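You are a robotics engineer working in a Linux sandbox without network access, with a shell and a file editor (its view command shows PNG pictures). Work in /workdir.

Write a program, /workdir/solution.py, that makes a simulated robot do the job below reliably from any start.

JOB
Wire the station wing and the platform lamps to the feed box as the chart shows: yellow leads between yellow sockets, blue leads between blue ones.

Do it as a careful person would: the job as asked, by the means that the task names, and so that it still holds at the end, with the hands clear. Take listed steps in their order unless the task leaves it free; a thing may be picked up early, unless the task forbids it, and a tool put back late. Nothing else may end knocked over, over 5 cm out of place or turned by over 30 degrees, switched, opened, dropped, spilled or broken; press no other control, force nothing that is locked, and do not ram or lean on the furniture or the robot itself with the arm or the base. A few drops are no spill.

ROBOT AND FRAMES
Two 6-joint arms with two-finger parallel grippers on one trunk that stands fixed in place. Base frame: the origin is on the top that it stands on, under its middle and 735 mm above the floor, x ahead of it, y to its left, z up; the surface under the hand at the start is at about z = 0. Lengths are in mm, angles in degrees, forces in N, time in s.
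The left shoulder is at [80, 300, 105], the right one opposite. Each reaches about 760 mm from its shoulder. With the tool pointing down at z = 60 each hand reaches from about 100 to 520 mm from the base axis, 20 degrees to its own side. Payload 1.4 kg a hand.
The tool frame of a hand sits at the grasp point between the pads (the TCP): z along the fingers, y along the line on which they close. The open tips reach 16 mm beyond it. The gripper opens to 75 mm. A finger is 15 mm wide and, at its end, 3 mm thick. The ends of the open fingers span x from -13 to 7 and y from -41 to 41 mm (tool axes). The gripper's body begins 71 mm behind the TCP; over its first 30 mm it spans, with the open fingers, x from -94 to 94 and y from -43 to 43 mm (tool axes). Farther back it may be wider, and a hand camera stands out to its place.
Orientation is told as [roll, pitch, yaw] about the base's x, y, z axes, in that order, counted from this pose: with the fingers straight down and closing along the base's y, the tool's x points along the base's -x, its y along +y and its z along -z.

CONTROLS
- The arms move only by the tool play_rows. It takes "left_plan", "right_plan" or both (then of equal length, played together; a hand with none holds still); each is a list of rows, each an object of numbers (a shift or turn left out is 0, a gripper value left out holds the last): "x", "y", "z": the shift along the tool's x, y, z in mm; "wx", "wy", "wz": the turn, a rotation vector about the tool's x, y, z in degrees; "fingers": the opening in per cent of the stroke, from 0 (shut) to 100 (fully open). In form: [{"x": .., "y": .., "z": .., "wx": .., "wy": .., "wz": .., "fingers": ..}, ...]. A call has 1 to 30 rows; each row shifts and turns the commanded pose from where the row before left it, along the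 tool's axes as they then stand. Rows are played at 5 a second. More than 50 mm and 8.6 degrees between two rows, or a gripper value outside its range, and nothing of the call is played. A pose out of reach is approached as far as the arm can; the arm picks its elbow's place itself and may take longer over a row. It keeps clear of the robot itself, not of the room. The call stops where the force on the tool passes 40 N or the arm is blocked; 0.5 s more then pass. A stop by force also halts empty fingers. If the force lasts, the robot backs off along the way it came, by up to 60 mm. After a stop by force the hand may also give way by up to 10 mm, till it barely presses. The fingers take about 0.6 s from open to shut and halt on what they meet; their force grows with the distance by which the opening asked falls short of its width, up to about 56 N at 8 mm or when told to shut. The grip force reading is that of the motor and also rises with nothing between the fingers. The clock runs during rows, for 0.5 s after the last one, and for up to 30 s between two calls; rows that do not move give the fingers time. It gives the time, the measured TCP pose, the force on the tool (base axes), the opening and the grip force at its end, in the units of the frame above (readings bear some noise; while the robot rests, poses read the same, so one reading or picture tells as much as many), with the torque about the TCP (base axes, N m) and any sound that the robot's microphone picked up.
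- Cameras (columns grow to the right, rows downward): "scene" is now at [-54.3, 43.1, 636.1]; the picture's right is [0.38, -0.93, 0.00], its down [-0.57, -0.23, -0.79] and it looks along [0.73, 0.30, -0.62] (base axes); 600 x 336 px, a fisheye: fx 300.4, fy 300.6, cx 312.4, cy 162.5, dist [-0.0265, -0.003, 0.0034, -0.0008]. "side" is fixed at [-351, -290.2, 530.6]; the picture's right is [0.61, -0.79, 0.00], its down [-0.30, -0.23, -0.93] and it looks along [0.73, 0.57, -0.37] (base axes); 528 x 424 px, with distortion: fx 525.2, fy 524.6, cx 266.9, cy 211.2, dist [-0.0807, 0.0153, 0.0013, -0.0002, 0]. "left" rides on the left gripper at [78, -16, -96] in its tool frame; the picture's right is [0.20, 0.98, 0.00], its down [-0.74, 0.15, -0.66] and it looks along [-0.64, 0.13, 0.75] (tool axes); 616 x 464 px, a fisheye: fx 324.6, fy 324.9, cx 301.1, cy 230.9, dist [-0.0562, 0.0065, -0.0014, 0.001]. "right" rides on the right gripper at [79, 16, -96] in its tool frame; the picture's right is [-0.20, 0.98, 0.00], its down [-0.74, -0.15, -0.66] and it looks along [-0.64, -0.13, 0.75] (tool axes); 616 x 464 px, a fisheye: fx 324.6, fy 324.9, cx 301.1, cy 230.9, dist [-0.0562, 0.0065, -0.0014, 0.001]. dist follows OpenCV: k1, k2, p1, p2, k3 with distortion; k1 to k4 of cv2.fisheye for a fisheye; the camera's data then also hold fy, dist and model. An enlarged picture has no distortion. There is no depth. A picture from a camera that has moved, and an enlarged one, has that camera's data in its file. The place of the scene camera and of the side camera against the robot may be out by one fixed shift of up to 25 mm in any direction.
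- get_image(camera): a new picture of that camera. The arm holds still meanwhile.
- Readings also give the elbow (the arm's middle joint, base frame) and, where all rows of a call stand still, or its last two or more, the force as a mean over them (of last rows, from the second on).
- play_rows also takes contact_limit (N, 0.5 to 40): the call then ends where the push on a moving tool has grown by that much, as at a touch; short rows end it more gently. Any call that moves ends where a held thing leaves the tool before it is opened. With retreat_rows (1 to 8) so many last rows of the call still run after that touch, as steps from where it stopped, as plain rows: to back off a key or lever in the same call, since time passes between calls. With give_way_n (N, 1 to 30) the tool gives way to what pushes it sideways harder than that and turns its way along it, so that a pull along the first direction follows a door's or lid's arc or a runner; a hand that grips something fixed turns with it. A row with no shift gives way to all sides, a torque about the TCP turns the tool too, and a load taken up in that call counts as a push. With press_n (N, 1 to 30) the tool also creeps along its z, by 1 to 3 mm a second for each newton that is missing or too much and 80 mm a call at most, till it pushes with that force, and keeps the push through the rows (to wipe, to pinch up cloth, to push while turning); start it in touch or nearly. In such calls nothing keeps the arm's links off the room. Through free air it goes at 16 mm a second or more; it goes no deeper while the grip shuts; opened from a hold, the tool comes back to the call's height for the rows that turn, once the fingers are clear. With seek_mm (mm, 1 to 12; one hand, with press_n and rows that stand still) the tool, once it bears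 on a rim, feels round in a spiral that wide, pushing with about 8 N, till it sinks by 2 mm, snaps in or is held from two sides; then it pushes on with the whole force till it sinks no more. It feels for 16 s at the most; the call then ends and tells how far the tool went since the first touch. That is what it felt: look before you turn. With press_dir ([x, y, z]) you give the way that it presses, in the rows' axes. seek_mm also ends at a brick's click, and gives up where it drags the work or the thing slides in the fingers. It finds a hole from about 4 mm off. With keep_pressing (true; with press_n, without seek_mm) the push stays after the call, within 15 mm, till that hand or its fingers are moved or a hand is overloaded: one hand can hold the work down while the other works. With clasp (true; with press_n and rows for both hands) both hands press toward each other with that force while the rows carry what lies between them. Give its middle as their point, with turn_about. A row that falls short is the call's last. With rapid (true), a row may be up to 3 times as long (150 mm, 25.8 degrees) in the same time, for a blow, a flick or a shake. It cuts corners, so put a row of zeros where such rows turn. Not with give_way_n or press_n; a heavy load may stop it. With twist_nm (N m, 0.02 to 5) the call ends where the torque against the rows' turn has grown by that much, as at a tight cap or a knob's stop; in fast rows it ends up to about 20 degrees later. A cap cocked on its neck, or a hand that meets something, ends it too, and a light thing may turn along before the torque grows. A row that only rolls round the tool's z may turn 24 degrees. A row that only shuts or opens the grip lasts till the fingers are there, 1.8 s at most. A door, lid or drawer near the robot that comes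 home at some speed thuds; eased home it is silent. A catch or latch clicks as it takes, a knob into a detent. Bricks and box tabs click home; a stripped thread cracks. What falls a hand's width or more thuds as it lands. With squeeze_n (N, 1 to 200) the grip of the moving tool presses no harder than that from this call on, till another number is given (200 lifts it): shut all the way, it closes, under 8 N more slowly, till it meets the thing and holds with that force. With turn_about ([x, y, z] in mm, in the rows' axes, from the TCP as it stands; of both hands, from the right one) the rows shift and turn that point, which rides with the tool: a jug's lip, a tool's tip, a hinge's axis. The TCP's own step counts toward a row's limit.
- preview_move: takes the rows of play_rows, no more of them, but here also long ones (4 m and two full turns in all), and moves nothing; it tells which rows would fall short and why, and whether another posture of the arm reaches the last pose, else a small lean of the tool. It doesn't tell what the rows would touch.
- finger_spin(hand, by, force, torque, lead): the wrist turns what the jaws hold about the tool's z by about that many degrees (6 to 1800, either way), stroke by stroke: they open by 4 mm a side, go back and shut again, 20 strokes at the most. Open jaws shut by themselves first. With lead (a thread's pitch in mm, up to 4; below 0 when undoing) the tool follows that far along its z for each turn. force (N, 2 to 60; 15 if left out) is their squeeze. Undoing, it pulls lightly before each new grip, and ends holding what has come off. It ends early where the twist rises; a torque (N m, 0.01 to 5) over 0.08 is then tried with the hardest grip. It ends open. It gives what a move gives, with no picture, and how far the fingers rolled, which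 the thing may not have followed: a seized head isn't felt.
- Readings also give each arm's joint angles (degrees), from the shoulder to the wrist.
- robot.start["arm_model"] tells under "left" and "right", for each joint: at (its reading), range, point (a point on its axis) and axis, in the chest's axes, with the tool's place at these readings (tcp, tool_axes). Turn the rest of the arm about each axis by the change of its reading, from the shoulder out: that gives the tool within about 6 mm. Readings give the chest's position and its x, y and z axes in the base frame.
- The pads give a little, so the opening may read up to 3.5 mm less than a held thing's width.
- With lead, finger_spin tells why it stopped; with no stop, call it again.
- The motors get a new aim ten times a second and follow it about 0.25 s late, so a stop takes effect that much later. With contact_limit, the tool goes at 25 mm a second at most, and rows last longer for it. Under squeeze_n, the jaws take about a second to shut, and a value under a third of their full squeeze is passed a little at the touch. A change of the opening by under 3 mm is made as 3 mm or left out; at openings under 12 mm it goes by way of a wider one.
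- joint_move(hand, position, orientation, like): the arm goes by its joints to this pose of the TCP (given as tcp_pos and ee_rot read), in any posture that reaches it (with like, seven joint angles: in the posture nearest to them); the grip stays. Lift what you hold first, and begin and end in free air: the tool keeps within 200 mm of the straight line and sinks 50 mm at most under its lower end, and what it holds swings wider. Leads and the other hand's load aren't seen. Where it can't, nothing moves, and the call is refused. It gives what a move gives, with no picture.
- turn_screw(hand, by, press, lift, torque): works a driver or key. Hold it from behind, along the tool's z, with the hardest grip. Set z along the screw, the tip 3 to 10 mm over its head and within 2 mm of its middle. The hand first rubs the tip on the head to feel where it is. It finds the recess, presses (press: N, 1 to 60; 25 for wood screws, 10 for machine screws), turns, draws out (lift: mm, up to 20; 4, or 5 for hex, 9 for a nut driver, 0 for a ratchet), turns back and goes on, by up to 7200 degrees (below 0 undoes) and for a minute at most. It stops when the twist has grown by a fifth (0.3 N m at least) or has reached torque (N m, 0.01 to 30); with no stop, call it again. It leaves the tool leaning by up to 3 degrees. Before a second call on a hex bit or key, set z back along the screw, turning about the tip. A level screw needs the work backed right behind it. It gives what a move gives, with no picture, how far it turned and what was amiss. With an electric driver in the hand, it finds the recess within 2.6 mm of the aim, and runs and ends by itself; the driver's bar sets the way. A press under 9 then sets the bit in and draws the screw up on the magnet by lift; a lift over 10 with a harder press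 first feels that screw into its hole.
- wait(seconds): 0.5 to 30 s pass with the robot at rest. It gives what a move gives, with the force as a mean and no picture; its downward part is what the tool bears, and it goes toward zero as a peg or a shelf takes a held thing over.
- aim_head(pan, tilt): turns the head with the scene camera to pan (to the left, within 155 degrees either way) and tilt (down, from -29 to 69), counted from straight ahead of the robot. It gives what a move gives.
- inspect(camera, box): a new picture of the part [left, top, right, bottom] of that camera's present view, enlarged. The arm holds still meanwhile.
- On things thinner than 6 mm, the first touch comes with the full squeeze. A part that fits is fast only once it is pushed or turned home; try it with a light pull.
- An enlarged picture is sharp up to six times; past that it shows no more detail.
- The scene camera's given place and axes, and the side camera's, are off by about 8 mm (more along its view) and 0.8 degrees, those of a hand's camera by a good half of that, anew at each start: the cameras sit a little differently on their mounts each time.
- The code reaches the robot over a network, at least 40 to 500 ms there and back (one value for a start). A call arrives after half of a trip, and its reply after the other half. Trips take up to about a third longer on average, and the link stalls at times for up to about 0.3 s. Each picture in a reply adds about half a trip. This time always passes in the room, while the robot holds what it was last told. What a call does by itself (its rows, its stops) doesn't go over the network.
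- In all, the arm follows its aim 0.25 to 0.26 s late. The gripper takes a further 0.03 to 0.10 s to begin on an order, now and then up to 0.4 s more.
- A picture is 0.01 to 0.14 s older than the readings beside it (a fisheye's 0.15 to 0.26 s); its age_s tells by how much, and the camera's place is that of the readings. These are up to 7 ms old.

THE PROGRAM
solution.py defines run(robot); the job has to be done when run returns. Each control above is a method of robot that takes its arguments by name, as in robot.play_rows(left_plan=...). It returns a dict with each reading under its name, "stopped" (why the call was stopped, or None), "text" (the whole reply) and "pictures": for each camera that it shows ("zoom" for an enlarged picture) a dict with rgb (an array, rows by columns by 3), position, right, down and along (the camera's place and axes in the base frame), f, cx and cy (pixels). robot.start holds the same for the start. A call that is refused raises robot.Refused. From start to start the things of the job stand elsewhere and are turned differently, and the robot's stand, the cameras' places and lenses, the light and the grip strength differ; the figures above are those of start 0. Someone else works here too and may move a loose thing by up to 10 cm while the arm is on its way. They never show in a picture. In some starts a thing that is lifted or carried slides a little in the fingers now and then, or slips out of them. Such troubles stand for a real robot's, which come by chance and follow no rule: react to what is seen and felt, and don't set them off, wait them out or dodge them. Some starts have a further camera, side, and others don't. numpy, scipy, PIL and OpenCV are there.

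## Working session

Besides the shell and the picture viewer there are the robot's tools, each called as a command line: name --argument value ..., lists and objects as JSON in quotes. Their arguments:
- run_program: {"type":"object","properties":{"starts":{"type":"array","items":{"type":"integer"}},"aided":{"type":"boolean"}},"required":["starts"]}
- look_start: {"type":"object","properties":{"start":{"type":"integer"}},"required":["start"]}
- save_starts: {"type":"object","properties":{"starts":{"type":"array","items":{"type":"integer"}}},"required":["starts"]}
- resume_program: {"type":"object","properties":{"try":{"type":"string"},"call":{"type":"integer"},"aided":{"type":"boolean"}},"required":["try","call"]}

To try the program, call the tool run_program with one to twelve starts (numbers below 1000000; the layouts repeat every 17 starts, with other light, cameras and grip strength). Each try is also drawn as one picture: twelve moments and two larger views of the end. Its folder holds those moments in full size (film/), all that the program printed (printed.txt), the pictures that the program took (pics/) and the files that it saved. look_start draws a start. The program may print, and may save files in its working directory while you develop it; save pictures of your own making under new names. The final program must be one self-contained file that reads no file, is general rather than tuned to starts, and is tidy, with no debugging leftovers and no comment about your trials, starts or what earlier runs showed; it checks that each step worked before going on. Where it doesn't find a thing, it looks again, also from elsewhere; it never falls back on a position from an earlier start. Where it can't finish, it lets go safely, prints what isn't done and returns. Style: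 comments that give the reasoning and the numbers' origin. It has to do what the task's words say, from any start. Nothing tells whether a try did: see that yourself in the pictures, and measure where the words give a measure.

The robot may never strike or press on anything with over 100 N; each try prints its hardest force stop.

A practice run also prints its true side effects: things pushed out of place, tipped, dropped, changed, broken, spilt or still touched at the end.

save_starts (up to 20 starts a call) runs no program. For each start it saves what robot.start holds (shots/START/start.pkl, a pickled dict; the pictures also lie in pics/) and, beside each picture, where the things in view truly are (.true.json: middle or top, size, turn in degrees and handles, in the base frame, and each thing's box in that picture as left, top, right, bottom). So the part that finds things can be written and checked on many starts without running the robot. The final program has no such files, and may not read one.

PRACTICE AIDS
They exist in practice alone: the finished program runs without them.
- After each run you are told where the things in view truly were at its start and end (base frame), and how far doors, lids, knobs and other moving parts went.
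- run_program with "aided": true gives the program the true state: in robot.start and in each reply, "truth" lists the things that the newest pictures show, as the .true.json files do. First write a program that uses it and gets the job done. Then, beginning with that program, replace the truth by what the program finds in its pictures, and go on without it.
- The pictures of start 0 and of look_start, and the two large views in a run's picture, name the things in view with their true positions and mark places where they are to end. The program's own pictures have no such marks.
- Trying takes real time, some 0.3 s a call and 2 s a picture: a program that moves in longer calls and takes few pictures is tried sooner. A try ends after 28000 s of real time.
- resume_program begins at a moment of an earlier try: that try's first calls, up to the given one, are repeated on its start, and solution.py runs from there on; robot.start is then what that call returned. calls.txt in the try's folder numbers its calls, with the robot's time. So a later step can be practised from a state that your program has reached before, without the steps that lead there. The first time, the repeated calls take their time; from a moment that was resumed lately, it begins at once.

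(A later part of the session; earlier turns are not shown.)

```bash
cd /workdir && cat src/p7_xcord.py; cat src/p3_arm.py
```

```text
# ---------------------------------------------------------------- fetching a plug by its cord
# A plug that slips from the fingers over the board lands on the boxes or between them at any angle, or hangs
# in the air. It is lifted off by whatever can be got of it or its cord, and laid on the table again.

JAW = 28.0  # 12 mm of play beside a cord, whose place in the air is known to 5 mm


class Fetcher:
    def __init__(self, picker, survey, colour, place):
        self.picker, self.hand, self.arm, self.calibration = picker, picker.hand, picker.arm, picker.calibration
        self.survey, self.colour, self.place = survey, colour, place

    def views(self):
        """Pictures from the hand, with the camera's poses: steep ones from either side, and a low one."""
        hand, middle = self.hand, self.place * (1, 1, 0) + (-25, 0, 20)
        self.arm.grip(75)
        for aside, least in ((-45, 0), (45, 0), (0, 40)):
            # The middle is then 300 mm from the camera, and 22 degrees to the side of the fingers.
            tools = [pose(turn((heading_of(middle - hand.foot()) + aside) * EZ) @ turn(-tilt * EY) @ DOWN, middle)
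                     @ pose(place=(34, -12, -182)) for tilt in range(least, 50, 5)]
            tool = next((tool for tool in tools if hand.room(tool) > 6), None)
            if tool is not None and hand.travel(self.calibration.joints(tool), 60):
                picture, camera, _ = hand.look()
                dump('fish', picture, camera=camera)
                yield picture, camera

    def in_space(self, mask, colour, views):
        """Where the things of this colour are that the head sees in these cells of its map, at 2 mm apart:
        on each line of sight at the height where the hand's pictures have most of that colour."""
        cells, eye = self.survey.top.points[::2, ::2][mask[::2, ::2]], self.survey.camera[:3, 3]
        cells = cells[np.linalg.norm((cells - self.place)[:, :2], axis=1) < 230]
        if not len(cells):
            return cells
        points = cells[:, None] + (eye - cells)[:, None] * (np.arange(-3.6, 124, 2) / (eye[2] - AXIS_HEIGHT))[:, None]
        votes = np.zeros(points.shape[:2])
        for picture, camera in views:
            table = TopView([picture], camera, self.place - 150, self.place + 150).table_hue
            strength = cv2.GaussianBlur(strength_of(hue_of(picture.rgb) - table, colour), (0, 0), 1.2)
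            pixels = picture.pixels(camera, points)
            votes += picture.sample(pixels, strength) * picture.shows(pixels)
        # Neighbours vote together, which outvotes other cords that happen to cross a line of sight.
        near = cdist(cells, cells) < 7
        votes = near @ (votes * (points[..., 2] > height_under(points, BOARD, -2))) / near.sum(1)[:, None]
        return points[np.arange(len(cells)), votes.argmax(1)][votes.max(1) > 1]

    def plug_among(self, own):
        """The middle of the thickest part that is off the table; failing that, the place. Within 10 mm
        a plug has 45 to 70 points, and two cords that cross have up to 38."""
        counts = (cdist(own, own) < 10).sum(1) * (own[:, 2] > 12)
        return own[counts.argmax()] if counts.max(initial=0) > 42 else self.place

    def grips(self, own, foreign, tried):
        """The poses in which the fingers would straddle these points and as few others as can be, with their costs."""
        hand, solid = self.hand, self.hand.obstacles()
        tips = np.array(list(product((7, -8), (-JAW / 2 - 3, 0, JAW / 2 + 3), [16])))
        # The nearer the plug the cord is taken, the less of it is dragged about. So the way from the plug is
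        # measured along the cord; a jump across a part that is not seen counts threefold.
        points = np.r_[[self.plug_among(own)], own[np.unique(own // 12, axis=0, return_index=True)[1]]]
        steps = cdist(points, points)
        ways = dijkstra(np.maximum(steps, 3 * steps - 40), indices=0)
        for point, way in zip(points[1:], ways[1:]):
            near = own[np.linalg.norm(own - point, axis=1) < 14]
            middle = near.mean(0)
            along = np.linalg.svd(near - middle, full_matrices=False)[2][0]
            # A cord has 20 points in these 28 mm.
            cost = 4 * max(16 - len(near), 0) + 0.3 * way + sum(30 for old in tried if np.linalg.norm(old - middle) < 25)
            for heading, tilt in product(range(0, 360, 20), (0, 20, 40)):
                axes = turn(heading * EZ) @ turn(-tilt * EY) @ DOWN
                if len(near) < 8 or abs(along @ axes[:, 1]) > 0.35 or abs(along @ axes[:, 2]) > 0.85:
                    continue
                ends = apply(pose(axes, middle), tips)
                short = max((height_under(ends, BOARD, 2) - ends[:, 2]).max(), 0)
                tool = pose(axes, middle + short * EZ)
                if short < 16 and hand.room(tool) > 3 and hand.room(shifted(tool, 60 * EZ)) > 0:
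                    struck, caught = apply(inverse(tool), own), apply(inverse(tool), foreign)
                    caught[:, 1] = np.maximum(np.abs(caught[:, 1]) - JAW / 2, 0)
                    risk = (outside(struck, JAW) < 2).sum() + 3 * (outside(caught, 0) < 4).sum()
                    leeway = clearance(tool, JAW, solid[solid[:, 2] > middle[2]])
                    yield (cost + risk + 6 * max(4 - leeway, 0) ** 1.5 + short + tilt / 4
                           + 2 * hand.stretch(self.calibration.joints(tool))), tool

    def fetch(self, before, tried):
        """Takes hold of the lead near the place, and lays its plug down in front of the board. Its cord is the one
        of its colour that is not on the map `before`, if there is one. Adds where it took hold to `tried`."""
        arm, hand, top = self.arm, self.hand, self.survey.top
        dump('fish0', self.survey.wide, camera=self.survey.camera, place=self.place, taken=hand.taken, colour=self.colour, before=None if before is None else np.packbits(before), now={c: np.packbits(s > 0.5) for c, s in top.colour.items()})
        views, masks = list(self.views()), {colour: strength > 0.5 for colour, strength in top.colour.items()}
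        # The hand may have brushed the other cords by some mm.
        new = masks[self.colour] & (before is None or ~binary_dilation(before, np.ones((9, 9))))
        own = self.in_space(new, self.colour, views)
        plugged = cdist(own[:, :2], np.reshape(hand.taken, (-1, 3))[:, :2]).min(1, initial=99) < 10
        foreign = np.concatenate([own[plugged], *(self.in_space(mask & ~new, colour, views) for colour, mask in masks.items())])
        own = own[~plugged]
        cost, tool = min(self.grips(own, foreign, tried), key=lambda option: option[0], default=(np.inf, None))
        say('  FETCH', len(own), len(foreign), np.round(cost), tool is not None and (tool[:3, 3].round(0), round(heading_of(-tool[:3, 0])), round(np.degrees(np.arccos(-tool[2, 2])))))
        dump('fish1', self.survey.wide, own=own, foreign=foreign, tool=tool)
        if cost > 200:
            raise Trouble("there is no hold on the cord")
        tried.append(tool[:3, 3])
        arm.grip(JAW)
        self.picker.go_over(tool, 70)
        hand.look()
        hand.shift((tool - hand.tool())[:3, 3] + 10 * hand.rising(tool))
        hand.arrive(raised(self.calibration.joints(tool), 10))
        hand.sink(13)
        say('  at', difference(hand.tool(), tool).round(1), arm.reply['left_contact_force'])
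        dump('fished', hand.picture())
        # So light a grip lets a cord that is caught slide, before it pulls a plug out or tears.
        arm.grip(0, squeeze_n=5)
        say('  grip', arm.width)
        self.picker.trail(np.sign(self.place[1]))


# ---------------------------------------------------------------- the left arm
# The links' sizes are those of robot.start["arm_model"], turned to right angles.

ARM_FOOT = np.array([60.0, 300.0, 105.0])
JOINT_RANGE = np.array([[-148, 173], [-88, 118], [2, 175], [-88, 88], [2, 178], [-118, 118]], float)
WRIST_TO_TCP = np.array([44.0, 0.0, 166.3])
# Friction makes each joint stop this far short of its command, going up and going down.
LAG_UP = np.array([0.42, 1.1, 0.8, 1.5, 1.2, 0.9])
LAG_DOWN = np.array([0.40, 1.5, 1.3, 1.5, 1.3, 0.9])
STIFFNESS = np.radians([80, 80, 80, 10, 10, 10])  # N m for each degree of lag


def chain(q):
    """The joints' axes, a point on each, and the tool's pose, in the base frame."""
    links = (((0, 0, 0), -EZ, 0), ((20, 0, 0), EY, 0), ((0, 0, 264), EY, 90),
             ((245, 0, 60), EY, 90), ((0, 0, -74), EX, 90), ((0, 0, 0), EZ, 0))
    axes, points, frame, place = [], [], np.eye(3), ARM_FOOT
    for angle, (offset, axis, zero) in zip(q, links):
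        place = place + frame @ offset
        frame = frame @ turn(axis * (angle - zero))
        axes.append(frame @ axis)
        points.append(place)
    return np.array(axes), np.array(points), pose(frame @ DOWN, place + frame @ DOWN @ WRIST_TO_TCP)


def tool_at(q):
    return chain(q)[2]


def moves_at(q):
    """How the TCP moves for a degree of each joint."""
    axes, points, tool = chain(q)
    return np.radians(np.cross(axes, tool[:3, 3] - points))


def joints_for(tool):
    """The joint angles for a tool pose in the base frame, elbow up; beyond its reach the arm points there."""
    wrist = apply(tool, -WRIST_TO_TCP) - ARM_FOOT
    swing = heading_of(wrist)
    m = turn(-swing * EZ) @ tool[:3, :3] @ DOWN
    pitch, yaw, roll = np.arctan2(m[0, 2], m[2, 2]), np.arcsin(np.clip(-m[1, 2], -1, 1)), np.arctan2(m[1, 0], m[1, 1])
    out, up = np.hypot(wrist[0], wrist[1]) - 20 + 74 * np.sin(pitch), wrist[2] + 74 * np.cos(pitch)
    upper, fore = 264.0, np.hypot(245, 60)
    span = np.clip(np.hypot(out, up), 20, upper + fore - 1e-6)
    elbow = np.pi - np.arccos((upper ** 2 + fore ** 2 - span ** 2) / (2 * upper * fore)) + np.arctan2(60, 245)
    shoulder = np.arctan2(out, up) - np.arccos((upper ** 2 + span ** 2 - fore ** 2) / (2 * upper * span))
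    return np.r_[-swing, np.degrees([shoulder, elbow, pitch + np.pi - shoulder - elbow, yaw + np.pi / 2, roll])]


def raised(q, height):
    """The joint angles at which the shoulder alone has lifted the hand by that much."""
    return q + (0, height / moves_at(q)[1, 2], 0, 0, 0, 0)


def lead_for(q, point, force):
    """How far the commands must lead the joints to press with `force` at `point` (base frame)."""
    axes, points, _ = chain(q)
    return (axes * np.cross(point - points, force)).sum(1) / 1000 / STIFFNESS


def weight_torques(q):
    """Roughly the torque (N m) that the arm's weight puts on each joint; only its shape matters."""
    axes, points, tool = chain(q)
    middles = np.array([(points[1] + points[2]) / 2, (points[2] + points[3]) / 2, (points[3] + points[4]) / 2,
                        points[4], apply(tool, (-40, 0, -95))])
    weights = np.array([13.0, 10.0, 4.5, 4.0, 8.0]) * np.triu(np.ones((6, 5)), -1)
    levers = (weights @ middles - weights.sum(1)[:, None] * points) / 1000
    return axes[:, 1] * levers[:, 0] - axes[:, 0] * levers[:, 1]


class Calibration:
    """Where the hand truly is for given readings: a Kalman filter, fed with the hand camera's
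    views of the board. Its state holds each joint's zero error, sag under weight and play,
    the error of the camera's mount and the board's place."""

    ZERO, SAG, PLAY, MOUNT, BOARD = (slice(k, k + 6) for k in range(0, 30, 6))

    def __init__(self, mount, board):
        self.mount_read, self.board_seen = mount, board
        self.x = np.zeros(30)
        self.x[self.SAG] = (0, 0.04, 0.03, 0.35, 0.4, 0)
        self.x[self.PLAY] = (0.18, 0.03, 0.03, 0.12, 0.15, 0.12)
        self.covariance = np.diag(np.square([1, 1, 1.5, 3, 2.5, 2.5,
                                             1e-3, 0.04, 0.04, 0.2, 0.3, 1e-3,
                                             0.08, 0.04, 0.04, 0.1, 0.1, 0.1,
                                             0.6, 0.6, 0.6, 3, 3, 3,
                                             1, 1, 1.5, 20, 20, 8]))

    def mount(self, x=None):
        return nudged(self.mount_read, (self.x if x is None else x)[self.MOUNT])

    def board(self, x=None):
        """The board's pose in the base frame."""
        return nudged(self.board_seen, (self.x if x is None else x)[self.BOARD])

    def errors(self, q, drive, x=None):
        """True minus read joint angles. `drive` is -1 to 1: which way each motor last pulled."""
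        x = self.x if x is None else x
        return x[self.ZERO] + x[self.SAG] * weight_torques(q) - x[self.PLAY] * drive

    def tool(self, q, drive, x=None):
        return inverse(self.board(x)) @ tool_at(q + self.errors(q, drive, x))

    def joints(self, tool, drive=0.0):
        """The readings at which the tool truly has this pose in the board's frame."""
        q = joints_for(self.board() @ tool)
        return q - self.errors(q, drive)

    def limits(self, q):
        """The least and the greatest readings: a joint's range binds both its reading and its true angle."""
        errors = self.errors(q, 0.0)
        return JOINT_RANGE[:, 0] - np.minimum(errors, 0), JOINT_RANGE[:, 1] - np.maximum(errors, 0)

    def learn(self, miss_at, noise, gate=np.inf):
        """Takes in a measurement; miss_at(x) is how far it is from what the state x predicts."""
        x = self.x
        for _ in range(2):
            miss, slope = jacobian(miss_at, x)
            miss = miss + slope @ (self.x - x)
            spread = slope @ self.covariance @ slope.T + noise
            gain = self.covariance @ slope.T @ np.linalg.inv(spread)
            x = self.x - gain @ miss
        surprise = np.sqrt(miss @ np.linalg.solve(spread, miss))
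        if surprise < gate:
            self.x, self.covariance = x, self.covariance - gain @ slope @ self.covariance
        return surprise


def read_tool(reply):
    roll, pitch, yaw = reply["left_ee_rot"]
    return pose(turn(yaw * EZ) @ turn(pitch * EY) @ turn(roll * EX) @ DOWN, reply["left_tcp_pos"])


def rows_for(step, count):
    """So many rows that make this step, given in the tool's frame, along a straight line."""
    spin = turn_of(step) / count
    return [dict(zip(("x", "y", "z", "wx", "wy", "wz"), np.r_[turn(spin * k).T @ step[:3, 3] / count, spin].tolist()))
            for k in range(count)]


class Arm:
    """Moves the left arm by its joints, making up for their friction."""

    def __init__(self, robot):
        self.robot = robot
        self.snapped = False  # whether a plug was heard to go home
        self.adrift = False   # whether the commanded pose is known only roughly
        self.note(robot.start)
        self.command = self.q.copy()

    def note(self, reply):
        self.reply = reply
        self.q = joints_for(read_tool(reply))
        self.width = reply["left_gripper_width"]
        self.snapped |= "snap" in reply["text"]
        self.adrift |= bool(reply["stopped"]) or "out of reach" in reply["text"]
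        say_if("out of reach" in reply["text"], 'NOTE', [l[-90:] for l in reply["text"].split('\n') if 'out of reach' in l])
        say_if('heard' in reply["text"], '  HEARD', [l for l in reply["text"].split('\n') if 'heard' in l], reply['t'])
        return reply

    @property
    def drive(self):
        lag = self.command - self.q
        return np.clip(lag / np.where(lag > 0, LAG_UP, LAG_DOWN), -1, 1)

    def rows_to(self, commands):
        rows, last = [], tool_at(self.command)
        for target in map(tool_at, commands):
            step, last = inverse(last) @ target, target
            # Just inside the limits of a row, 50 mm and 8.6 degrees.
            rows += rows_for(step, int(max(np.linalg.norm(step[:3, 3]) / 48, np.linalg.norm(turn_of(step)) / 8.4)) + 1)
        return rows

    def reaches(self, commands):
        text = self.robot.preview_move(left_plan=self.rows_to(commands))["text"]
        return "short by" not in text

    def play(self, commands, rest=1):
        """Plays these joint commands, one row each, and `rest` rows that stand still."""
        rows = self.rows_to(commands) + [{"x": 0}] * rest
        self.command = commands[-1]
        for k in range(0, len(rows), 30):
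            reply = self.note(self.robot.play_rows(left_plan=rows[k:k + 30]))
            say_if(k + 30 >= len(rows), '    ~', reply['t'], len(rows), self.q.round(0), (self.command - self.q).round(1), [l for l in reply['text'].split('\n') if not l.startswith(('left_', 'right_', 't:', 'chest', 'head', 'left joints'))] or '')
            if reply["stopped"]:
                say('STOPPED', reply["stopped"][:70], reply["t"], (self.command - self.q).round(1), reply["left_contact_force"])
                self.command = self.q.copy()
                return False
        return True

    def anchor(self):
        """Rows are steps from the commanded pose, which a stop or a pose out of reach shifts by an unknown
        amount. A joint move to where the hand is makes it known again; that needs free air."""
        q = np.clip(self.q, JOINT_RANGE[:, 0] + 1, JOINT_RANGE[:, 1] - 1)
        tool = tool_at(q)
        m = tool[:3, :3] @ DOWN
        angles = np.degrees([np.arctan2(m[2, 1], m[2, 2]), -np.arcsin(m[2, 0]), np.arctan2(m[1, 0], m[0, 0])])
        say('NOTE anchoring', self.command - q)
        with suppress(self.robot.Refused):  # the next move then tries again from elsewhere
            self.note(self.robot.joint_move(hand="left", position=tool[:3, 3].tolist(), orientation=angles.tolist(),
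                                            like=np.insert(q, 2, 0).tolist()))
            self.command, self.adrift = q, False

    def follow(self, path):
        """Leads the readings along a path of joint angles: each joint that is to move is commanded
        ahead by its lag."""
        commands, last, lead = [], self.q, np.clip(self.command - self.q, -LAG_DOWN, LAG_UP)
        for q in path:
            lead = np.where(q - last > 0.05, LAG_UP, np.where(q - last < -0.05, -LAG_DOWN, lead))
            commands.append(np.clip(q + lead, JOINT_RANGE[:, 0] + 0.3, JOINT_RANGE[:, 1] - 0.3))
            last = q
        return self.play(commands)

    def sweep(self, corners, degrees=6.0, mm=35.0):
        """Follows straight lines in joint space through the corners, at about that much a row."""
        corners = np.array([self.q, *corners])
        places = np.array([tool_at(q)[:3, 3] for q in corners])
        lengths = np.maximum(np.abs(np.diff(corners, axis=0)).max(1) / degrees,
                             np.linalg.norm(np.diff(places, axis=0), axis=1) / mm)
        reached = np.r_[0, np.cumsum(lengths + 1e-6)]
        stops = np.linspace(0, reached[-1], int(reached[-1]) + 2)[1:]
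        return self.follow(np.array([np.interp(stops, reached, angles) for angles in corners.T]).T)

    def grip(self, width, **options):
        self.note(self.robot.play_rows(left_plan=[{"fingers": min(width / 0.75, 100)}], **options))
        return self.width

    def ease(self):
        """Takes back the commands to where the joints are; under a push they are wound up like springs."""
        self.play(np.linspace(self.command, self.q, int(np.abs(self.command - self.q).max() / 3) + 2)[1:])

    def release(self, width):
        """Opens the fingers from a hold, with the full squeeze for next time. Unless it is eased first, the arm jumps."""
        self.ease()
        self.grip(width, squeeze_n=200)
```

```bash
cd /workdir && python3 build.py final && python3 -m py_compile solution.py && wc -l solution.py && (python3 -m pyflakes solution.py 2>&1 | head); grep -n "say\b\|say(\|dump(\|DEV\|LAST\|open(" solution.py | head; cat src/p1_geometry.py src/p2_board.py
```

```text
1881 solution.py
python3.13: No module named pyflakes
"""Wires the station wing and the platform lamps to the feed box.

The chart joins the STATION WING box to the feed box's WING pair, and the PLATFORM box to its LAMPS pair,
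yellow to yellow and blue to blue: four leads, eight plugs. The left arm does the work.

The head's camera finds the board and the loose plugs. The arm's readings are some degrees out, so the hand's
camera calibrates it against the board, and every grasp and every aim at a socket is steered by pictures.
A plug is picked off the table, measured in the fingers, turned upright and pressed in till it is seen to be
home. After each step the arm is parked and the head looks at everything anew, so that a lead that was moved,
a plug that slipped or one that is not quite home is simply dealt with in a later step.
"""

from contextlib import suppress
from functools import lru_cache, partial
from itertools import islice, permutations, product

import cv2
import numpy as np
from scipy.ndimage import binary_dilation, gaussian_filter1d
from scipy.sparse.csgraph import dijkstra
from scipy.spatial import ConvexHull
from scipy.spatial.distance import cdist


class Trouble(Exception):
    """A step did not work; the hand lets go, and the job goes on from a new look."""


# ---------------------------------------------------------------- geometry
# Lengths are in mm and angles in degrees; a pose is a 4 x 4 matrix.

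EX, EY, EZ = np.eye(3)
DOWN = np.diag([-1.0, 1.0, -1.0])  # the tool's axes at roll = pitch = yaw = 0


def unit(v):
    v = np.asarray(v, float)
    return v / np.maximum(np.linalg.norm(v, axis=-1, keepdims=True), 1e-12)


def turn(vector):
    """The rotation matrix of a rotation vector."""
    return cv2.Rodrigues(np.radians(np.asarray(vector, float)))[0]


def turn_of(matrix):
    """The rotation vector of a rotation matrix (of less than half a turn)."""
    m = matrix[:3, :3]
    sine = np.array([m[2, 1] - m[1, 2], m[0, 2] - m[2, 0], m[1, 0] - m[0, 1]]) / 2
    return unit(sine) * np.degrees(np.arctan2(np.linalg.norm(sine), (np.trace(m) - 1) / 2))


def pose(axes=np.eye(3), place=(0, 0, 0)):
    out = np.eye(4)
    out[:3, :3], out[:3, 3] = axes, place
    return out


def inverse(p):
    return pose(p[:3, :3].T, -p[:3, :3].T @ p[:3, 3])


def apply(p, points):
    return np.asarray(points, float) @ p[:3, :3].T + p[:3, 3]


def shifted(p, by):
    return pose(p[:3, :3], p[:3, 3] + by)


def nudged(p, by):
    """The pose turned about its own origin by by[:3] and shifted by by[3:]."""
    return pose(turn(by[:3]) @ p[:3, :3], p[:3, 3] + by[3:])


def difference(a, b):
    """What nudges pose b onto pose a."""
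    return np.r_[turn_of(a[:3, :3] @ b[:3, :3].T), a[:3, 3] - b[:3, 3]]


def heading_of(v):
    return np.degrees(np.arctan2(v[1], v[0]))


def towards(heading):
    return np.array([np.cos(np.radians(heading)), np.sin(np.radians(heading)), 0.0])


def wrapped(angle):
    return (angle + 180) % 360 - 180


def jacobian(function, x, step=1e-3):
    value = function(x)
    return value, np.stack([(function(x + d * step) - value) / step for d in np.eye(len(x))], -1)


class Picture:
    """A picture with its lens. `read` is the camera's pose as the robot reports it."""

    def __init__(self, data):
        self.rgb = data["rgb"].astype(np.float32)
        self.size = np.array(self.rgb.shape[1::-1])
        u, _, v = np.linalg.svd(np.array([data["right"], data["down"], data["along"]], float).T)
        self.read = pose(u @ v, data["position"])
        self.focal = np.array([data["f"], data.get("fy", data["f"])])
        self.centre = np.array([data["cx"], data["cy"]])
        self.fisheye = data["dist"] if data.get("model") == "fisheye" else None

    def _stretch(self, angle):
        k, a2 = self.fisheye, angle * angle
        return 1 + a2 * (k[0] + a2 * (k[1] + a2 * (k[2] + a2 * k[3])))

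    def pixels(self, camera, points):
        """Where the points appear if the camera has this pose."""
        p = (np.asarray(points, float) - camera[:3, 3]) @ camera[:3, :3]
        if self.fisheye is None:
            scale = 1 / np.maximum(p[..., 2], 1e-3)
        else:
            radius = np.hypot(p[..., 0], p[..., 1]) + 1e-9
            angle = np.arctan2(radius, p[..., 2])
            scale = angle * self._stretch(angle) / radius
        return p[..., :2] * scale[..., None] * self.focal + self.centre

    def rays(self, camera, pixels):
        p = (np.asarray(pixels, float) - self.centre) / self.focal
        if self.fisheye is None:
            local = unit(np.concatenate([p, np.ones_like(p[..., :1])], -1))
        else:
            angle = bent = np.linalg.norm(p, axis=-1, keepdims=True)
            for _ in range(8):
                angle = bent / self._stretch(angle)
            local = np.concatenate([unit(p) * np.sin(angle), np.cos(angle)], -1)
        return local @ camera[:3, :3].T

    def shows(self, pixels, border=3):
        return ((pixels > border) & (pixels < self.size - 1 - border)).all(-1)

    def sample(self, pixels, image=None):
        """The colours at a two-dimensional array of pixel places."""
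        grid = np.clip(pixels, -10, 10000).astype(np.float32)
        return cv2.remap(self.rgb if image is None else image, grid[..., 0], grid[..., 1],
                         cv2.INTER_LINEAR, borderMode=cv2.BORDER_REPLICATE)

    def box(self, camera, points, least=50):
        """The part of this picture around the points, as `inspect` wants it."""
        p = self.pixels(camera, points).reshape(-1, 2)
        half = np.minimum(np.maximum((p.max(0) - p.min(0)) / 2, least), self.size / 2)
        middle = np.clip((p.max(0) + p.min(0)) / 2, half, self.size - half)
        return [int(v) for v in np.r_[middle - half, middle + half]]


# ---------------------------------------------------------------- the board
# All work is planned in the board's frame: x to the board's back, y to its left, z up,
# the origin on the table under the middle of the feed box's socket strip.
# The sizes were measured on enlarged pictures of the board.

PITCH, RING, TOP, DECK = 34.0, 8.15, 40.0, 8.05
FRONT, BACK, EDGE, END = -20.1, 26.1, -24.1, 309.0
STRIP, SMALL = 116.0, 38.05
PAIRS = {"STATION WING": 214.8, "LAMPS": 77.95, "TRACK": 0.0, "WING": -77.95, "PLATFORM": -214.8}
RED, GREEN, BLUE = np.eye(3)


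def socket_place(pair, colour):
    """In each pair the yellow (+) socket is the left one."""
    return np.array([0, PAIRS[pair] + (PITCH if colour == "yellow" else -PITCH) / 2, TOP])


def socket_boxes():
    return [((FRONT, PAIRS[pair] - half, DECK), (BACK, PAIRS[pair] + half, TOP))
            for pair, half in (("STATION WING", SMALL), ("TRACK", STRIP), ("PLATFORM", SMALL))]


SOLIDS = np.array(socket_boxes() + [
    ((28, -59, 8), (101, 59, 50)),       # the feed box's case
    ((43, 182, 8), (123, 291, 110)),     # the station
    ((48, -299, 8), (105, -129, 19)),    # the platform
])
BOARD = np.concatenate([SOLIDS, [((EDGE, -END, 0), (135, END, DECK))]])
LAMPS = ((70, -290, 0), (88, -140, 75))
BACKDROP = ((135, -330, 0), (400, 330, 290))  # the chart leans behind the board


def height_under(points, blocks, margin=0):
    """The top of the highest block within `margin` of each point; the table is at 0."""
    p = np.asarray(points)[..., None, :2]
    over = ((p > blocks[:, 0, :2] - margin) & (p < blocks[:, 1, :2] + margin)).all(-1)
    return (over * blocks[:, 1, 2]).max(-1)


class Edges:
    """Points on a thing's edges, each with the edge's direction, the direction that leads
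    out of the thing, and the mix of colour channels that rises on the way out.
    A crease has no way out (0, 0, 0): there the mix may rise or fall."""

    def __init__(self, rows):
        self.points, self.along, self.out, self.mix = np.array(rows, float).reshape(-1, 4, 3).transpose(1, 0, 2)

    def part(self, keep):
        return Edges(np.stack([self.points, self.along, self.out, self.mix], 1)[keep])

    def in_picture(self, picture, camera):
        """The edge points' pixels and the outward normals there."""
        at = picture.pixels(camera, self.points)
        along = picture.pixels(camera, self.points + 0.05 * self.along) - at
        normal = unit(along[:, ::-1] * [-1, 1])
        out = picture.pixels(camera, self.points + 0.05 * self.out) - at
        return at, normal * np.where((out * normal).sum(1) < 0, -1, 1)[:, None]

    def find(self, picture, camera, reach):
        """Looks across each edge, up to `reach` pixels, for the step in colour that belongs to it.
        Gives the steps' pixels, the normals, which points are in view and which have a step."""
        at, normal = self.in_picture(picture, camera)
        steps = np.arange(-reach - 3, reach + 4)
        line = at[:, None] + normal[:, None] * steps[:, None]
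        aside = (normal[:, ::-1] * [-1.5, 1.5])[:, None]
        colours = sum(picture.sample(line + k * aside) for k in (-1, 0, 1)) / 3
        slope = gaussian_filter1d((colours * self.mix[:, None]).sum(-1), 1.0, axis=1, order=1)[:, 2:-2]
        slope = np.where(self.out.any(1)[:, None], slope, np.abs(slope))
        before, here, after = slope[:, :-2], slope[:, 1:-1], slope[:, 2:]
        steps = steps[3:-3]
        # The cameras' grain makes slopes of up to about 2 levels a pixel. Near steps are preferred.
        merit = np.where((here >= before) & (here > after) & (here > 2.5),
                         np.sqrt(np.abs(here)) / (1 + (steps / (0.6 * reach)) ** 2), 0)
        best = np.arange(len(at)), merit.argmax(1)
        bend = np.minimum(before[best] - 2 * here[best] + after[best], -1e-6)
        offset = steps[best[1]] + np.clip((before[best] - after[best]) / (2 * bend), -1, 1)
        in_view = picture.shows(at)
        return at + normal * offset[:, None], normal, in_view, in_view & (merit[best] > 0)


def edge_line(a, b, out, mix, count):
    a, b = np.array(a, float), np.array(b, float)
    return [(a + (b - a) * s, unit(b - a), out, mix) for s in np.linspace(0.08, 0.92, count)]


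def board_edges(eye):
    """The edges of the white boxes, the socket rings and the board that can be seen from `eye`.
    White has more blue than anything around it, but a blue ring stands out in red."""
    rows = edge_line((EDGE, -END, -0.8), (EDGE, END, -0.8), -EZ, BLUE, 60)  # with its shadow
    for (x0, y0, z0), (x1, y1, z1) in socket_boxes():
        count = int(8 + (y1 - y0) / 7)
        for x, z, out in ((x0, z1, -EX), (x1, z1, EX), (x0, z0, -EZ)):
            rows += edge_line((x, y0, z), (x, y1, z), out, -BLUE, count)
        for y, out in ((y0, -EY), (y1, EY)):
            rows += edge_line((x0, y, z1), (x1, y, z1), out, -BLUE, 8)
            if out[1] * (eye[1] - y) > 0:
                rows += edge_line((x0, y, z0), (x1, y, z0), -EZ, -BLUE, 6)
                rows += edge_line((x1, y, z0), (x1, y, z1), EX, -BLUE, 6)
            else:
                rows += edge_line((x0, y, z0), (x0, y, z1), out, -BLUE, 8)
    for pair in PAIRS:
        for colour, mix in (("yellow", BLUE), ("blue", RED)):
            rows += [(socket_place(pair, colour) + RING * towards(a), towards(a + 90), towards(a), mix)
                     for a in np.arange(0, 360, 22.5)]
    edges = Edges(rows)
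    return edges.part(~hidden(edges.points, eye))


def hidden(points, eye):
    """Which points have one of the board's solids between them and the eye."""
    sight = eye - points + 1e-9
    a, b = (SOLIDS[:, None, 0] + 0.4 - points) / sight, (SOLIDS[:, None, 1] - 0.4 - points) / sight
    enter, leave = np.minimum(a, b).max(-1), np.maximum(a, b).min(-1)
    return ((leave > enter) & (leave > 0) & (enter < 1)).any(0)


def fit_edges(pictures, edges_from, camera_at, spread, reaches):
    """Finds the parameters x, near 0 within `spread`, at which a thing's edges lie on the pictures'.
    camera_at(x) is the camera's pose in the thing's frame; edges_from(eye) gives the edges.
    Gives x, the information that the pictures hold on x, and the share and number of edges that fit."""
    x, prior = np.zeros(len(spread)), np.diag(1 / np.square(spread, dtype=float))
    for reach in reaches:
        camera = camera_at(x)
        edges = edges_from(camera[:3, 3])
        if not len(edges.points):
            return x, 0 * prior, 0, 0
        matches, in_view = [], 0
        for picture in pictures:
            found, normal, seen, good = edges.find(picture, camera, reach)
            matches.append((picture, edges.points[good], found[good], normal[good]))
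            in_view += seen.sum()

        def misses(x):
            camera = camera_at(x)
            return np.concatenate([((p.pixels(camera, points) - found) * normal).sum(1)
                                   for p, points, found, normal in matches])

        scale = max(reach / 4, 0.5)
        for power in (1, 1, 2, 2):
            miss, slope = jacobian(misses, x)
            # Wrong matches lose their weight. Neighbours err alike, so four count as one.
            weight = (1 + (miss / scale) ** 2) ** -power / (4 * scale ** 2)
            information = slope.T @ (slope * weight[:, None])
            x = x - np.linalg.solve(information + prior, slope.T @ (weight * miss) + prior @ x)
    fitting = (np.abs(misses(x)) < 1.2).sum()
    return x, information, fitting / max(in_view, 1), fitting


def sweep_camera(picture, camera, span):
    """Turns the camera by up to `span` to where the board's edges lie best on the picture's."""
    edges = board_edges(camera[:3, 3])
    at, normal = edges.in_picture(picture, camera)
    near = picture.shows(at, -40)
    at, normal, mix = at[near], normal[near], edges.mix[near]
    soft = cv2.GaussianBlur(picture.rgb, (0, 0), 2)
    slopes = np.pad(np.stack([cv2.Sobel(soft, -1, 1, 0), cv2.Sobel(soft, -1, 0, 1)], 2) / 8,
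                    ((1, 1), (1, 1), (0, 0), (0, 0)))
    weights = (normal[:, :, None] * mix[:, None]).astype(np.float32)
    rays = picture.rays(np.eye(4), at)
    best = (-1, camera)
    for roll in np.arange(-4.5, 4.6, 1.5):
        for pan in np.arange(-span, span + 0.1, 0.6):
            turns = np.array([turn((tilt, pan, roll)) for tilt in np.arange(-span, span + 0.1, 0.6)])
            place = np.clip(np.round(picture.pixels(np.eye(4), rays @ turns)).astype(int) + 1, 0, picture.size + 1)
            score = np.clip((slopes[place[..., 1], place[..., 0]] * weights).sum((2, 3)), 0, 6).sum(1)
            if score.max() > best[0]:
                best = (score.max(), camera @ pose(turns[score.argmax()]))
    return best[1]


def track_board(pictures, camera, reaches=(12, 8, 5, 3, 3)):
    """The pose of a camera that is roughly at `camera`, from its pictures of the board."""
    x, information, share, count = fit_edges(pictures, board_edges, lambda x: nudged(camera, x),
                                             (3, 3, 3, 15, 15, 15), reaches)
    return nudged(camera, x), information, share, count


def hue_of(colours):
    """Green against blue: about 0.95 above the table's on yellow and as much below it on blue,
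    0.2 above on the wooden board and 0.35 below on white and grey, whatever the light."""
    return np.log((colours[..., 1] + 6) / (colours[..., 2] + 6))


def board_guesses(picture):
    """Poses in the base frame at which the board's eight yellow and blue rings meet spots
    of those colours, best first."""
    cell, low = 2.0, np.array([0.0, -600.0])
    x, y = np.meshgrid(np.arange(low[0], 900, cell), np.arange(low[1], 1000, cell))
    hue = hue_of(picture.sample(picture.pixels(picture.read, np.stack([x, y, np.full(x.shape, TOP)], -1))))
    spot = cv2.GaussianBlur(hue, (0, 0), 1.5) - cv2.GaussianBlur(hue, (0, 0), 6)
    # The camera may be out by 25 mm in 600, which moves the outer rings by a ring's radius.
    spots = {colour: cv2.blur(cv2.dilate(np.clip(sign * spot, 0, 0.25), np.ones((5, 5))), (3, 3))
             for colour, sign in (("yellow", 1), ("blue", -1))}
    guesses = []
    for heading in np.arange(-120, 120, 1.0):
        score = sum(np.roll(spots[colour], -np.round(socket_place(pair, colour)[1] * towards(heading + 90)[1::-1] / cell)
                            .astype(int), (0, 1)) for pair in PAIRS if pair != "TRACK" for colour in spots)
        best = np.unravel_index(score.argmax(), score.shape)
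        guesses.append((score[best], pose(turn(heading * EZ), (x[best], y[best], 0))))
    kept = []
    for _, guess in sorted(guesses, key=lambda g: -g[0]):
        if all(np.abs(difference(guess, other)).max() > 12 for other in kept):
            kept.append(guess)
    return kept[:3]
```

```bash
cd /workdir && cat src/p4_plug.py src/p5_hand.py
```

```text
# ---------------------------------------------------------------- the plugs
# A plug's frame: the origin at the shoulder where the pin leaves the body, x towards the tip.
# Lying on the table it rests on a flat of its six-sided body, with z up.

PIN, AXIS_HEIGHT = 14.0, 5.6
MIDDLE = np.array([-13.5, 0.0, 0.0])  # of the body
BODY = ((0.0, 5.4), (-1.0, 6.43), (-25.0, 6.43), (-27.0, 4.93))  # x and the radius of the corners there
RELIEF = ((-27.0, 3.5), (-35.0, 2.3))
# Mixes of red, green and blue that are lower on a plug than on the table, the chart or a finger.
OUTSIDE = {"blue": np.array([1.0, 0.0, -0.6]), "yellow": np.array([0.0, -0.5, 1.0])}


def lying(middle, heading):
    axes = turn(heading * EZ)
    return pose(axes, middle - axes @ MIDDLE)


def flat(plug):
    return lying(apply(plug, MIDDLE), heading_of(plug[:3, 0]))


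def gap(a, b):
    """How unlike two poses of a plug are, in mm; a degree counts as half of one."""
    return (np.linalg.norm(apply(a, MIDDLE) - apply(b, MIDDLE))
            + abs(wrapped(heading_of(a[:3, 0]) - heading_of(b[:3, 0]))) / 2)


def plug_edges(eye, colour):
    """The outline and the creases of a plug's body, and the outline of its relief, as seen from `eye`."""
    corners = np.array([[(x, r * np.cos(a), r * np.sin(a)) for a in np.radians(np.arange(0, 360, 60))]
                        for x, r in BODY])
    following = np.roll(corners, -1, 1)
    sides = unit(np.cross(corners[1:] - corners[:-1], following[:-1] - corners[:-1]))
    normals = np.concatenate([np.tile(EX, (1, 6, 1)), sides, np.tile(-EX, (1, 6, 1))])
    rows = []

    def add(a, b, first, second, count):
        facing = sum(normal @ unit(eye - a) > 0.03 for normal in (first, second))
        if facing:
            rows.extend(edge_line(a, b, *((first + second, OUTSIDE[colour]) if facing == 1 else (0 * EX, (1, 1, 1))), count))

    for k in range(6):
        add(corners[1, k], corners[2, k], normals[2, k], normals[2, k - 1], 24)
        for ring in range(4):
            add(corners[ring, k], following[ring, k], normals[ring, k], normals[ring + 1, k], 6)
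    across = unit(np.cross(EX, eye))
    for out in (across, -across):
        (x0, r0), (x1, r1) = RELIEF
        rows += edge_line(x0 * EX + r0 * out, x1 * EX + r1 * out, out, OUTSIDE[colour], 9)[2:]
    return Edges(rows)


def fit_plug(picture, camera, plug, colour, spread, clear=None, near=False):
    """Fits a plug's edges, starting from the pose `plug`, which is `near` if it is less than a millimetre out.
    `spread` bounds its turns and shifts along its own axes; clear(points) tells which points are not hidden.
    Gives the pose and the share of the edges that fit."""
    def edges_from(eye, creases):
        edges = plug_edges(eye, colour)
        keep = edges.out.any(1) | creases
        return edges.part(keep if clear is None else keep & clear(apply(plug, edges.points)))

    def placed(x):
        return plug @ pose(place=MIDDLE) @ pose(turn(x[:3]), x[3:]) @ pose(place=-MIDDLE)

    # The creases lie close together and mislead from afar, so the outline comes first.
    mm = picture.focal[0] / np.linalg.norm(plug[:3, 3] - camera[:3, 3])
    for creases, reaches in ((False, (5 * mm, 4 * mm, 2 * mm, mm)), (True, (0.7 * mm, 0.4 * mm, 3, 3)))[near:]:
        x, _, share, _ = fit_edges([picture], lambda eye: edges_from(eye, creases),
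                                   lambda x: inverse(placed(x)) @ camera, spread, [max(int(r), 3) for r in reaches])
        plug = placed(x)
    return plug, share


def strength_of(hue, colour):
    """How surely, from 0 to 1, a hue, counted from the table's, is this colour."""
    return np.clip((hue - 0.38 if colour == "yellow" else -hue - 0.45) / 0.3, 0, 1).astype(np.float32)


class TopView:
    """A map of what lies on the table, with one cell to the mm. It is made from pictures of one camera,
    the sharpest first, and holds for each colour how surely a cell has it."""

    def __init__(self, pictures, camera, low, high):
        x, y = np.meshgrid(np.arange(low[0], high[0]), np.arange(low[1], high[1]))
        self.points = np.stack([x, y, np.full(x.shape, AXIS_HEIGHT)], -1).astype(np.float32)
        seen, hue = np.zeros(x.shape, bool), np.zeros(x.shape, np.float32)
        for picture in pictures:
            pixels = np.array([picture.pixels(camera, row) for row in self.points], np.float32)
            new = picture.shows(pixels) & ~seen
            hue[new] = hue_of(picture.sample(pixels, cv2.GaussianBlur(picture.rgb, (0, 0), 0.8)))[new]
            seen |= new
        on_table = seen & ((x < EDGE) | (np.abs(y) > END))
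        self.table_hue = np.median(hue[on_table]) if on_table.any() else np.median(hue)
        self.colour = {colour: seen * strength_of(hue - self.table_hue, colour) for colour in OUTSIDE}
        self.cells = {colour: self.points[(strength > 0.5) & on_table] - 2 * EZ for colour, strength in self.colour.items()}

    def bend(self, plug, colour):
        """By how many degrees this plug would have to turn to lie in line with its cord. That is sought 27 mm
        behind the relief; an arc bends by twice the angle of its chord."""
        x, y, _ = (apply(inverse(plug), self.cells[colour]) - RELIEF[1][0] * EX).T
        angles = np.degrees(np.arctan2(y, -x))[np.abs(np.hypot(x, y) - 27) < 2]
        return np.clip(-2 * min(angles[np.abs(angles) < 70], key=abs, default=0), -60, 60)

    def clutter(self, tool, own, colour, margin=3):
        """The area (mm^2) of cords and plugs that fingers at this pose would come down on or sweep up,
        not counting the plug of this colour that lies at `own` and the start of its cord."""
        area = 0
        for kind, points in self.cells.items():
            points = points[np.abs(points - tool[:3, 3]).max(1) < 60]
            local = apply(inverse(own), points)
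            foreign = (np.abs(local[:, 1]) > 8.5) | (local[:, 0] > 3) | (local[:, 0] < -55) | (kind != colour)
            points = apply(inverse(tool), points[foreign])
            points[:, 1] = np.maximum(np.abs(points[:, 1]) - OPEN / 2, 0)
            area += (outside(points, 0) < margin).sum()
        return area

    def plugs(self, colour, least):
        """What looks like lying plugs of this colour, best first: the pose, how well a plug's shape matches
        there (0.9 or more for a plug in full view, up to 0.75 for cords), and how well it would if turned round."""
        grid = np.stack(np.meshgrid(*[np.arange(-26, 27)] * 2), -1)
        parts = ((1.0, -26, -1, 0, 5), (0.35, -37, -28, 0, 2.2),                     # body and relief
                 (-0.5, -26, 0, 9.5, 13), (-0.5, 1.5, 8, 0, 6), (-0.25, -39, -32, 6, 9))  # bare around them

        def match(heading):
            along = grid @ towards(heading)[:2] + MIDDLE[0]
            across = np.abs(grid @ towards(heading + 90)[:2])
            masks = [(w, (along > a) & (along < b) & (across >= c) & (across < d)) for w, a, b, c, d in parts]
            kernel = sum(w * mask / mask.sum() for w, mask in masks) / 1.35
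            return cv2.filter2D(self.colour[colour], -1, kernel.astype(np.float32))

        best, headings = np.zeros((2, *self.colour[colour].shape), np.float32)
        for heading in range(0, 360, 10):
            score = match(heading)
            headings[score > best], best = heading, np.maximum(best, score)
        # A plug that leans on the board may have its middle a little over the edge.
        best[height_under(self.points, BOARD[-1:], -5) > 0] = 0
        while best.max() > least:
            cell = np.unravel_index(best.argmax(), best.shape)
            heading = int(headings[cell])
            yield lying(self.points[cell], heading), best[cell], match(heading + 180)[cell]
            ends = [np.round(cell[::-1] + k * towards(heading)[:2]).astype(int).tolist() for k in (-14, 14)]
            cv2.line(best, *ends, 0, 15)


# ---------------------------------------------------------------- the hand and its camera

PARKED = np.array([0, -35, 75, 25, 90, 0.0])  # leaning back and raised, over the head camera's lines of sight


@lru_cache
def gripper(width):
    """The gripper, opened that wide, as convex parts in the tool's frame. A finger is slim for 30 mm and
    then flares; its front edge is straight, and its back edge slopes to the corner of the body."""
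    sections = ((16, -8, 3), (-14, -39, 8), (-66, -94, 25))  # z, the back edge's x, the thickness
    fingers = [[(x, side * (width / 2 + out), z) for z, back, thick in pair for x in (7, back) for out in (0, thick)]
               for pair in (sections[:2], sections[1:]) for side in (-1, 1)]
    blocks = (product((-94, 10), (-45, 45), (-66, -110)),     # the body
              product((-80, -8), (-35, 35), (-110, -210)),    # the wrist
              product((77, 113), (-34, 2), (-102, -138)))     # the camera
    return [ConvexHull(list(corners)) for corners in (*fingers, *blocks)]


def outside(points, width):
    """About how far points, given in the tool's frame, lie outside the gripper."""
    return np.min([(points @ part.equations[:, :3].T + part.equations[:, 3]).max(-1) for part in gripper(round(width))], 0)


def clearance(tool, width, points):
    near = apply(inverse(tool), points)
    return outside(near[(np.abs(near) < (130, 70, 220)).all(1)], width).min(initial=20)


def tops_of(blocks):
    """Points all over the blocks' tops, which are what a hand from above would meet."""
    return np.array([(x, y, z1) for (x0, y0, _), (x1, y1, z1) in blocks
                     for x in np.linspace(x0, x1, int((x1 - x0) / 8) + 2) for y in np.linspace(y0, y1, int((y1 - y0) / 4) + 2)])


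def skin_of(plugs):
    """Points on the surface of these plugs."""
    ring = [(x, r * np.cos(a), r * np.sin(a)) for x, r in ((PIN, 2), (7, 2), *product(range(-24, 1, 4), [6.2]), *RELIEF)
            for a in np.radians(np.arange(0, 360, 60))]
    return np.array([apply(plug, ring) for plug in plugs]).reshape(-1, 3)


def standing(socket, heading=0.0):
    """The pose of a plug that is home in this socket, for a hand that points along `heading`."""
    return pose(turn(heading * EZ) @ turn(90 * EY) @ turn(180 * EX), socket)


class Hand:
    """The left hand in the board's frame: where it is, how it gets somewhere and what it sees."""

    def __init__(self, robot, arm, board):
        self.robot, self.arm = robot, arm
        self.lens = Picture(robot.start["pictures"]["left"])
        self.calibration = Calibration(inverse(read_tool(robot.start)) @ self.lens.read, board)
        self.scenery = tops_of([*BOARD, LAMPS])
        self.taken = []  # the sockets in which plugs stand

    def tool(self):
        return self.calibration.tool(self.arm.q, self.arm.drive)

    def camera(self):
        return self.tool() @ self.calibration.mount()

    def room(self, tool):
        """How far the tightest joint is from its end. The elbow is stretched at 14 degrees."""
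        q = self.calibration.joints(tool)
        low, high = self.calibration.limits(q)
        return min((q - low).min(), (high - q).min(), (q[2] - 14.1) / 4)

    def stretch(self, q):
        """With the elbow bent by less than 55 degrees, the hand lies up to 15 mm short of where the
        calibration has it. Gives about that many mm."""
        return 0.4 * max(55 - q[2], 0)

    def foot(self):
        return apply(inverse(self.calibration.board()), ARM_FOOT)

    def corrected(self, goal, tool, wanted, gain=1.0):
        """The joint angles to aim at instead of `goal`, which has brought the tool to `tool` and not to `wanted`.
        Where a joint of the wrist is at its end, the first three keep the place right at the cost of the turn."""
        board = self.calibration.board()
        goal = goal + gain * (joints_for(board @ wanted) - joints_for(board @ tool))
        low, high = self.calibration.limits(goal)
        within = np.clip(goal, low + 2, high - 2)
        moves = moves_at(within)
        within[:3] += np.linalg.solve(moves[:3] @ moves[:3].T + 0.2 * np.eye(3), moves[:3] @ ((goal - within) @ moves))
        within[2] = max(within[2], 18)
        return within

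    def shift(self, by, mm=10):
        """Moves the tool along a straight line, at about so many mm a row."""
        tool = self.tool()
        return self.arm.sweep([self.corrected(self.arm.q, tool, shifted(tool, by * k / 3)) for k in (1, 2, 3)], mm / 5, mm)

    def rising(self, tool):
        """How a thing that the hand holds at this pose moves for each mm that the shoulder alone lifts it."""
        axes, points, _ = chain(self.arm.q)
        board = self.calibration.board()
        move = np.cross(axes[1], apply(board, tool[:3, 3]) - points[1]) @ board[:3, :3]
        return move / move[2]

    def give(self):
        """How many mm the shoulder gives way to a newton on the fingertips."""
        return np.degrees(moves_at(self.arm.q)[1, 2]) ** 2 / 1000 / np.degrees(STIFFNESS[1])

    def sink(self, by):
        """Lets the hand down with the shoulder alone, which is exact, since friction holds the other joints."""
        return self.arm.follow([raised(self.arm.q, -by * k / 3) for k in (1, 2, 3, 3)])

    def obstacles(self, loose=()):
        """Points that are in the fingers' way: on the board, on the plugs that stand in it and on these loose ones."""
        return np.concatenate([self.scenery, skin_of([*map(standing, self.taken), *loose])])

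    def past_fingers(self, points):
        """Which of these points the fingers do not hide from the hand's camera."""
        points = apply(inverse(self.tool()), points)[:, None]
        sights = points + (self.calibration.mount()[:3, 3] - points) * np.linspace(0.01, 0.6, 24)[:, None]
        return outside(sights, self.arm.width).min(1) > 0.5

    def picture(self):
        return Picture(self.robot.get_image(camera="left")["pictures"]["left"])

    def enlarged(self, camera, points):
        return Picture(self.robot.inspect(camera="left", box=self.lens.box(camera, points))["pictures"]["zoom"])

    def look(self, sweeps=(0, 4), least=0.55):
        """Takes a picture and learns from the board in it. Gives the picture, the camera's pose,
        and whether the board bore that pose out."""
        calibration, q, drive, picture = self.calibration, self.arm.q, self.arm.drive, self.picture()
        LAST[0] = picture  # DEV
        for span in sweeps:
            camera = sweep_camera(picture, self.camera(), span) if span else self.camera()
            camera, information, share, count = track_board([picture], camera, (12, 12, 8, 8, 5, 3, 3))
            noise = np.linalg.inv(information + np.eye(6) * 1e-3) + np.diag(np.repeat([0.15, 0.6 + self.stretch(q)], 3) ** 2)
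            say('  look', span, difference(camera, self.camera()).round(1), round(share, 2), count)
            if share > least and count > 80 and calibration.learn(
                    lambda x: difference(calibration.tool(q, drive, x) @ calibration.mount(x), camera), noise, 7) < 7:
                return picture, camera, True
        return picture, self.camera(), False

    def travel(self, q, margin=40):
        """Goes to the joint angles q. Wherever the straight way would pass less than `margin` over the
        table, the scenery or the arching cords of standing plugs, the shoulder lifts the whole arm."""
        if self.arm.adrift:
            self.arm.anchor()
        start = self.arm.q
        points = np.concatenate([((part.points[:, None] + part.points) / 2)[np.triu_indices(8)]
                                 for part in gripper(round(self.arm.width))])
        blocks = np.array([*BOARD, LAMPS, BACKDROP, *((socket - 50, socket + (50, 50, 65)) for socket in self.taken)])

        def lift_at(joints):
            for lift in np.arange(0, 60, 1.5):
                p = apply(self.calibration.tool(joints - lift * np.eye(6)[1], 0), points)
                if (p[:, 2] - height_under(p, blocks, 12)).min() > margin:
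                    break
            return lift

        way = np.linspace(start, q, 13)
        lifts = np.array([lift_at(joints) for joints in way])
        way[:, 1] -= np.max([lift - 3 * np.abs(np.arange(13) - k) for k, lift in enumerate(lifts)], 0)
        arrived = self.arm.sweep([*way, q])
        # In free air no joint lags by more than 2 degrees.
        if arrived and (self.arm.adrift or np.abs(self.arm.command - self.arm.q).max() > 2.8):
            self.arm.anchor()
        return arrived

    def arrive(self, q, steeply=True):
        """Joints that stick cannot make small steps, but they do stop within a millimetre of the same
        place after the same run-up. So every fine move starts from about a degree back. The wrist turns
        against the shoulder's swing to keep the fingers in line, and against the elbow to come down steeply."""
        moves = moves_at(q)
        way = np.array([0.7, 1, 0.8, -1.4 if steeply else 1.2, -1.2 * np.sign(moves[4] @ moves[0]), 1.2])
        start, back = self.arm.q, q - way
        count = int(np.abs(back - start).max() / 2.5) + 1
        return self.arm.follow([*np.linspace(start, back, count + 1)[1:], *np.linspace(back, q, 4)])

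    def calibrate(self):
        """Looks at the board from a few postures. The first is high, since the head camera's idea of
        the board's place may be 30 mm out and the hand's readings 6 degrees."""
        learnt = 0
        for place, aside, tilt in (((-90, 0, 200), 0, 10), ((-80, 90, 140), -20, 50), ((-80, -90, 140), 25, 20),
                                   ((-110, 40, 150), -60, 10), ((-120, -40, 220), 20, 30), ((-100, 0, 130), 50, 40)):
            heading = heading_of(place - self.foot()) + aside
            tools = [pose(turn(heading * EZ) @ turn(-t * EY) @ DOWN, place) for t in range(tilt, 70, 5)]
            tools = [tool for tool in tools if self.room(tool) > 4]
            if tools and self.travel(self.calibration.joints(tools[0]), 60):
                learnt += self.look((0, 5, 14), 0.68)[2]
            if learnt == 4:
                break
        say('cal', self.calibration.x)
        return learnt >= 2
```

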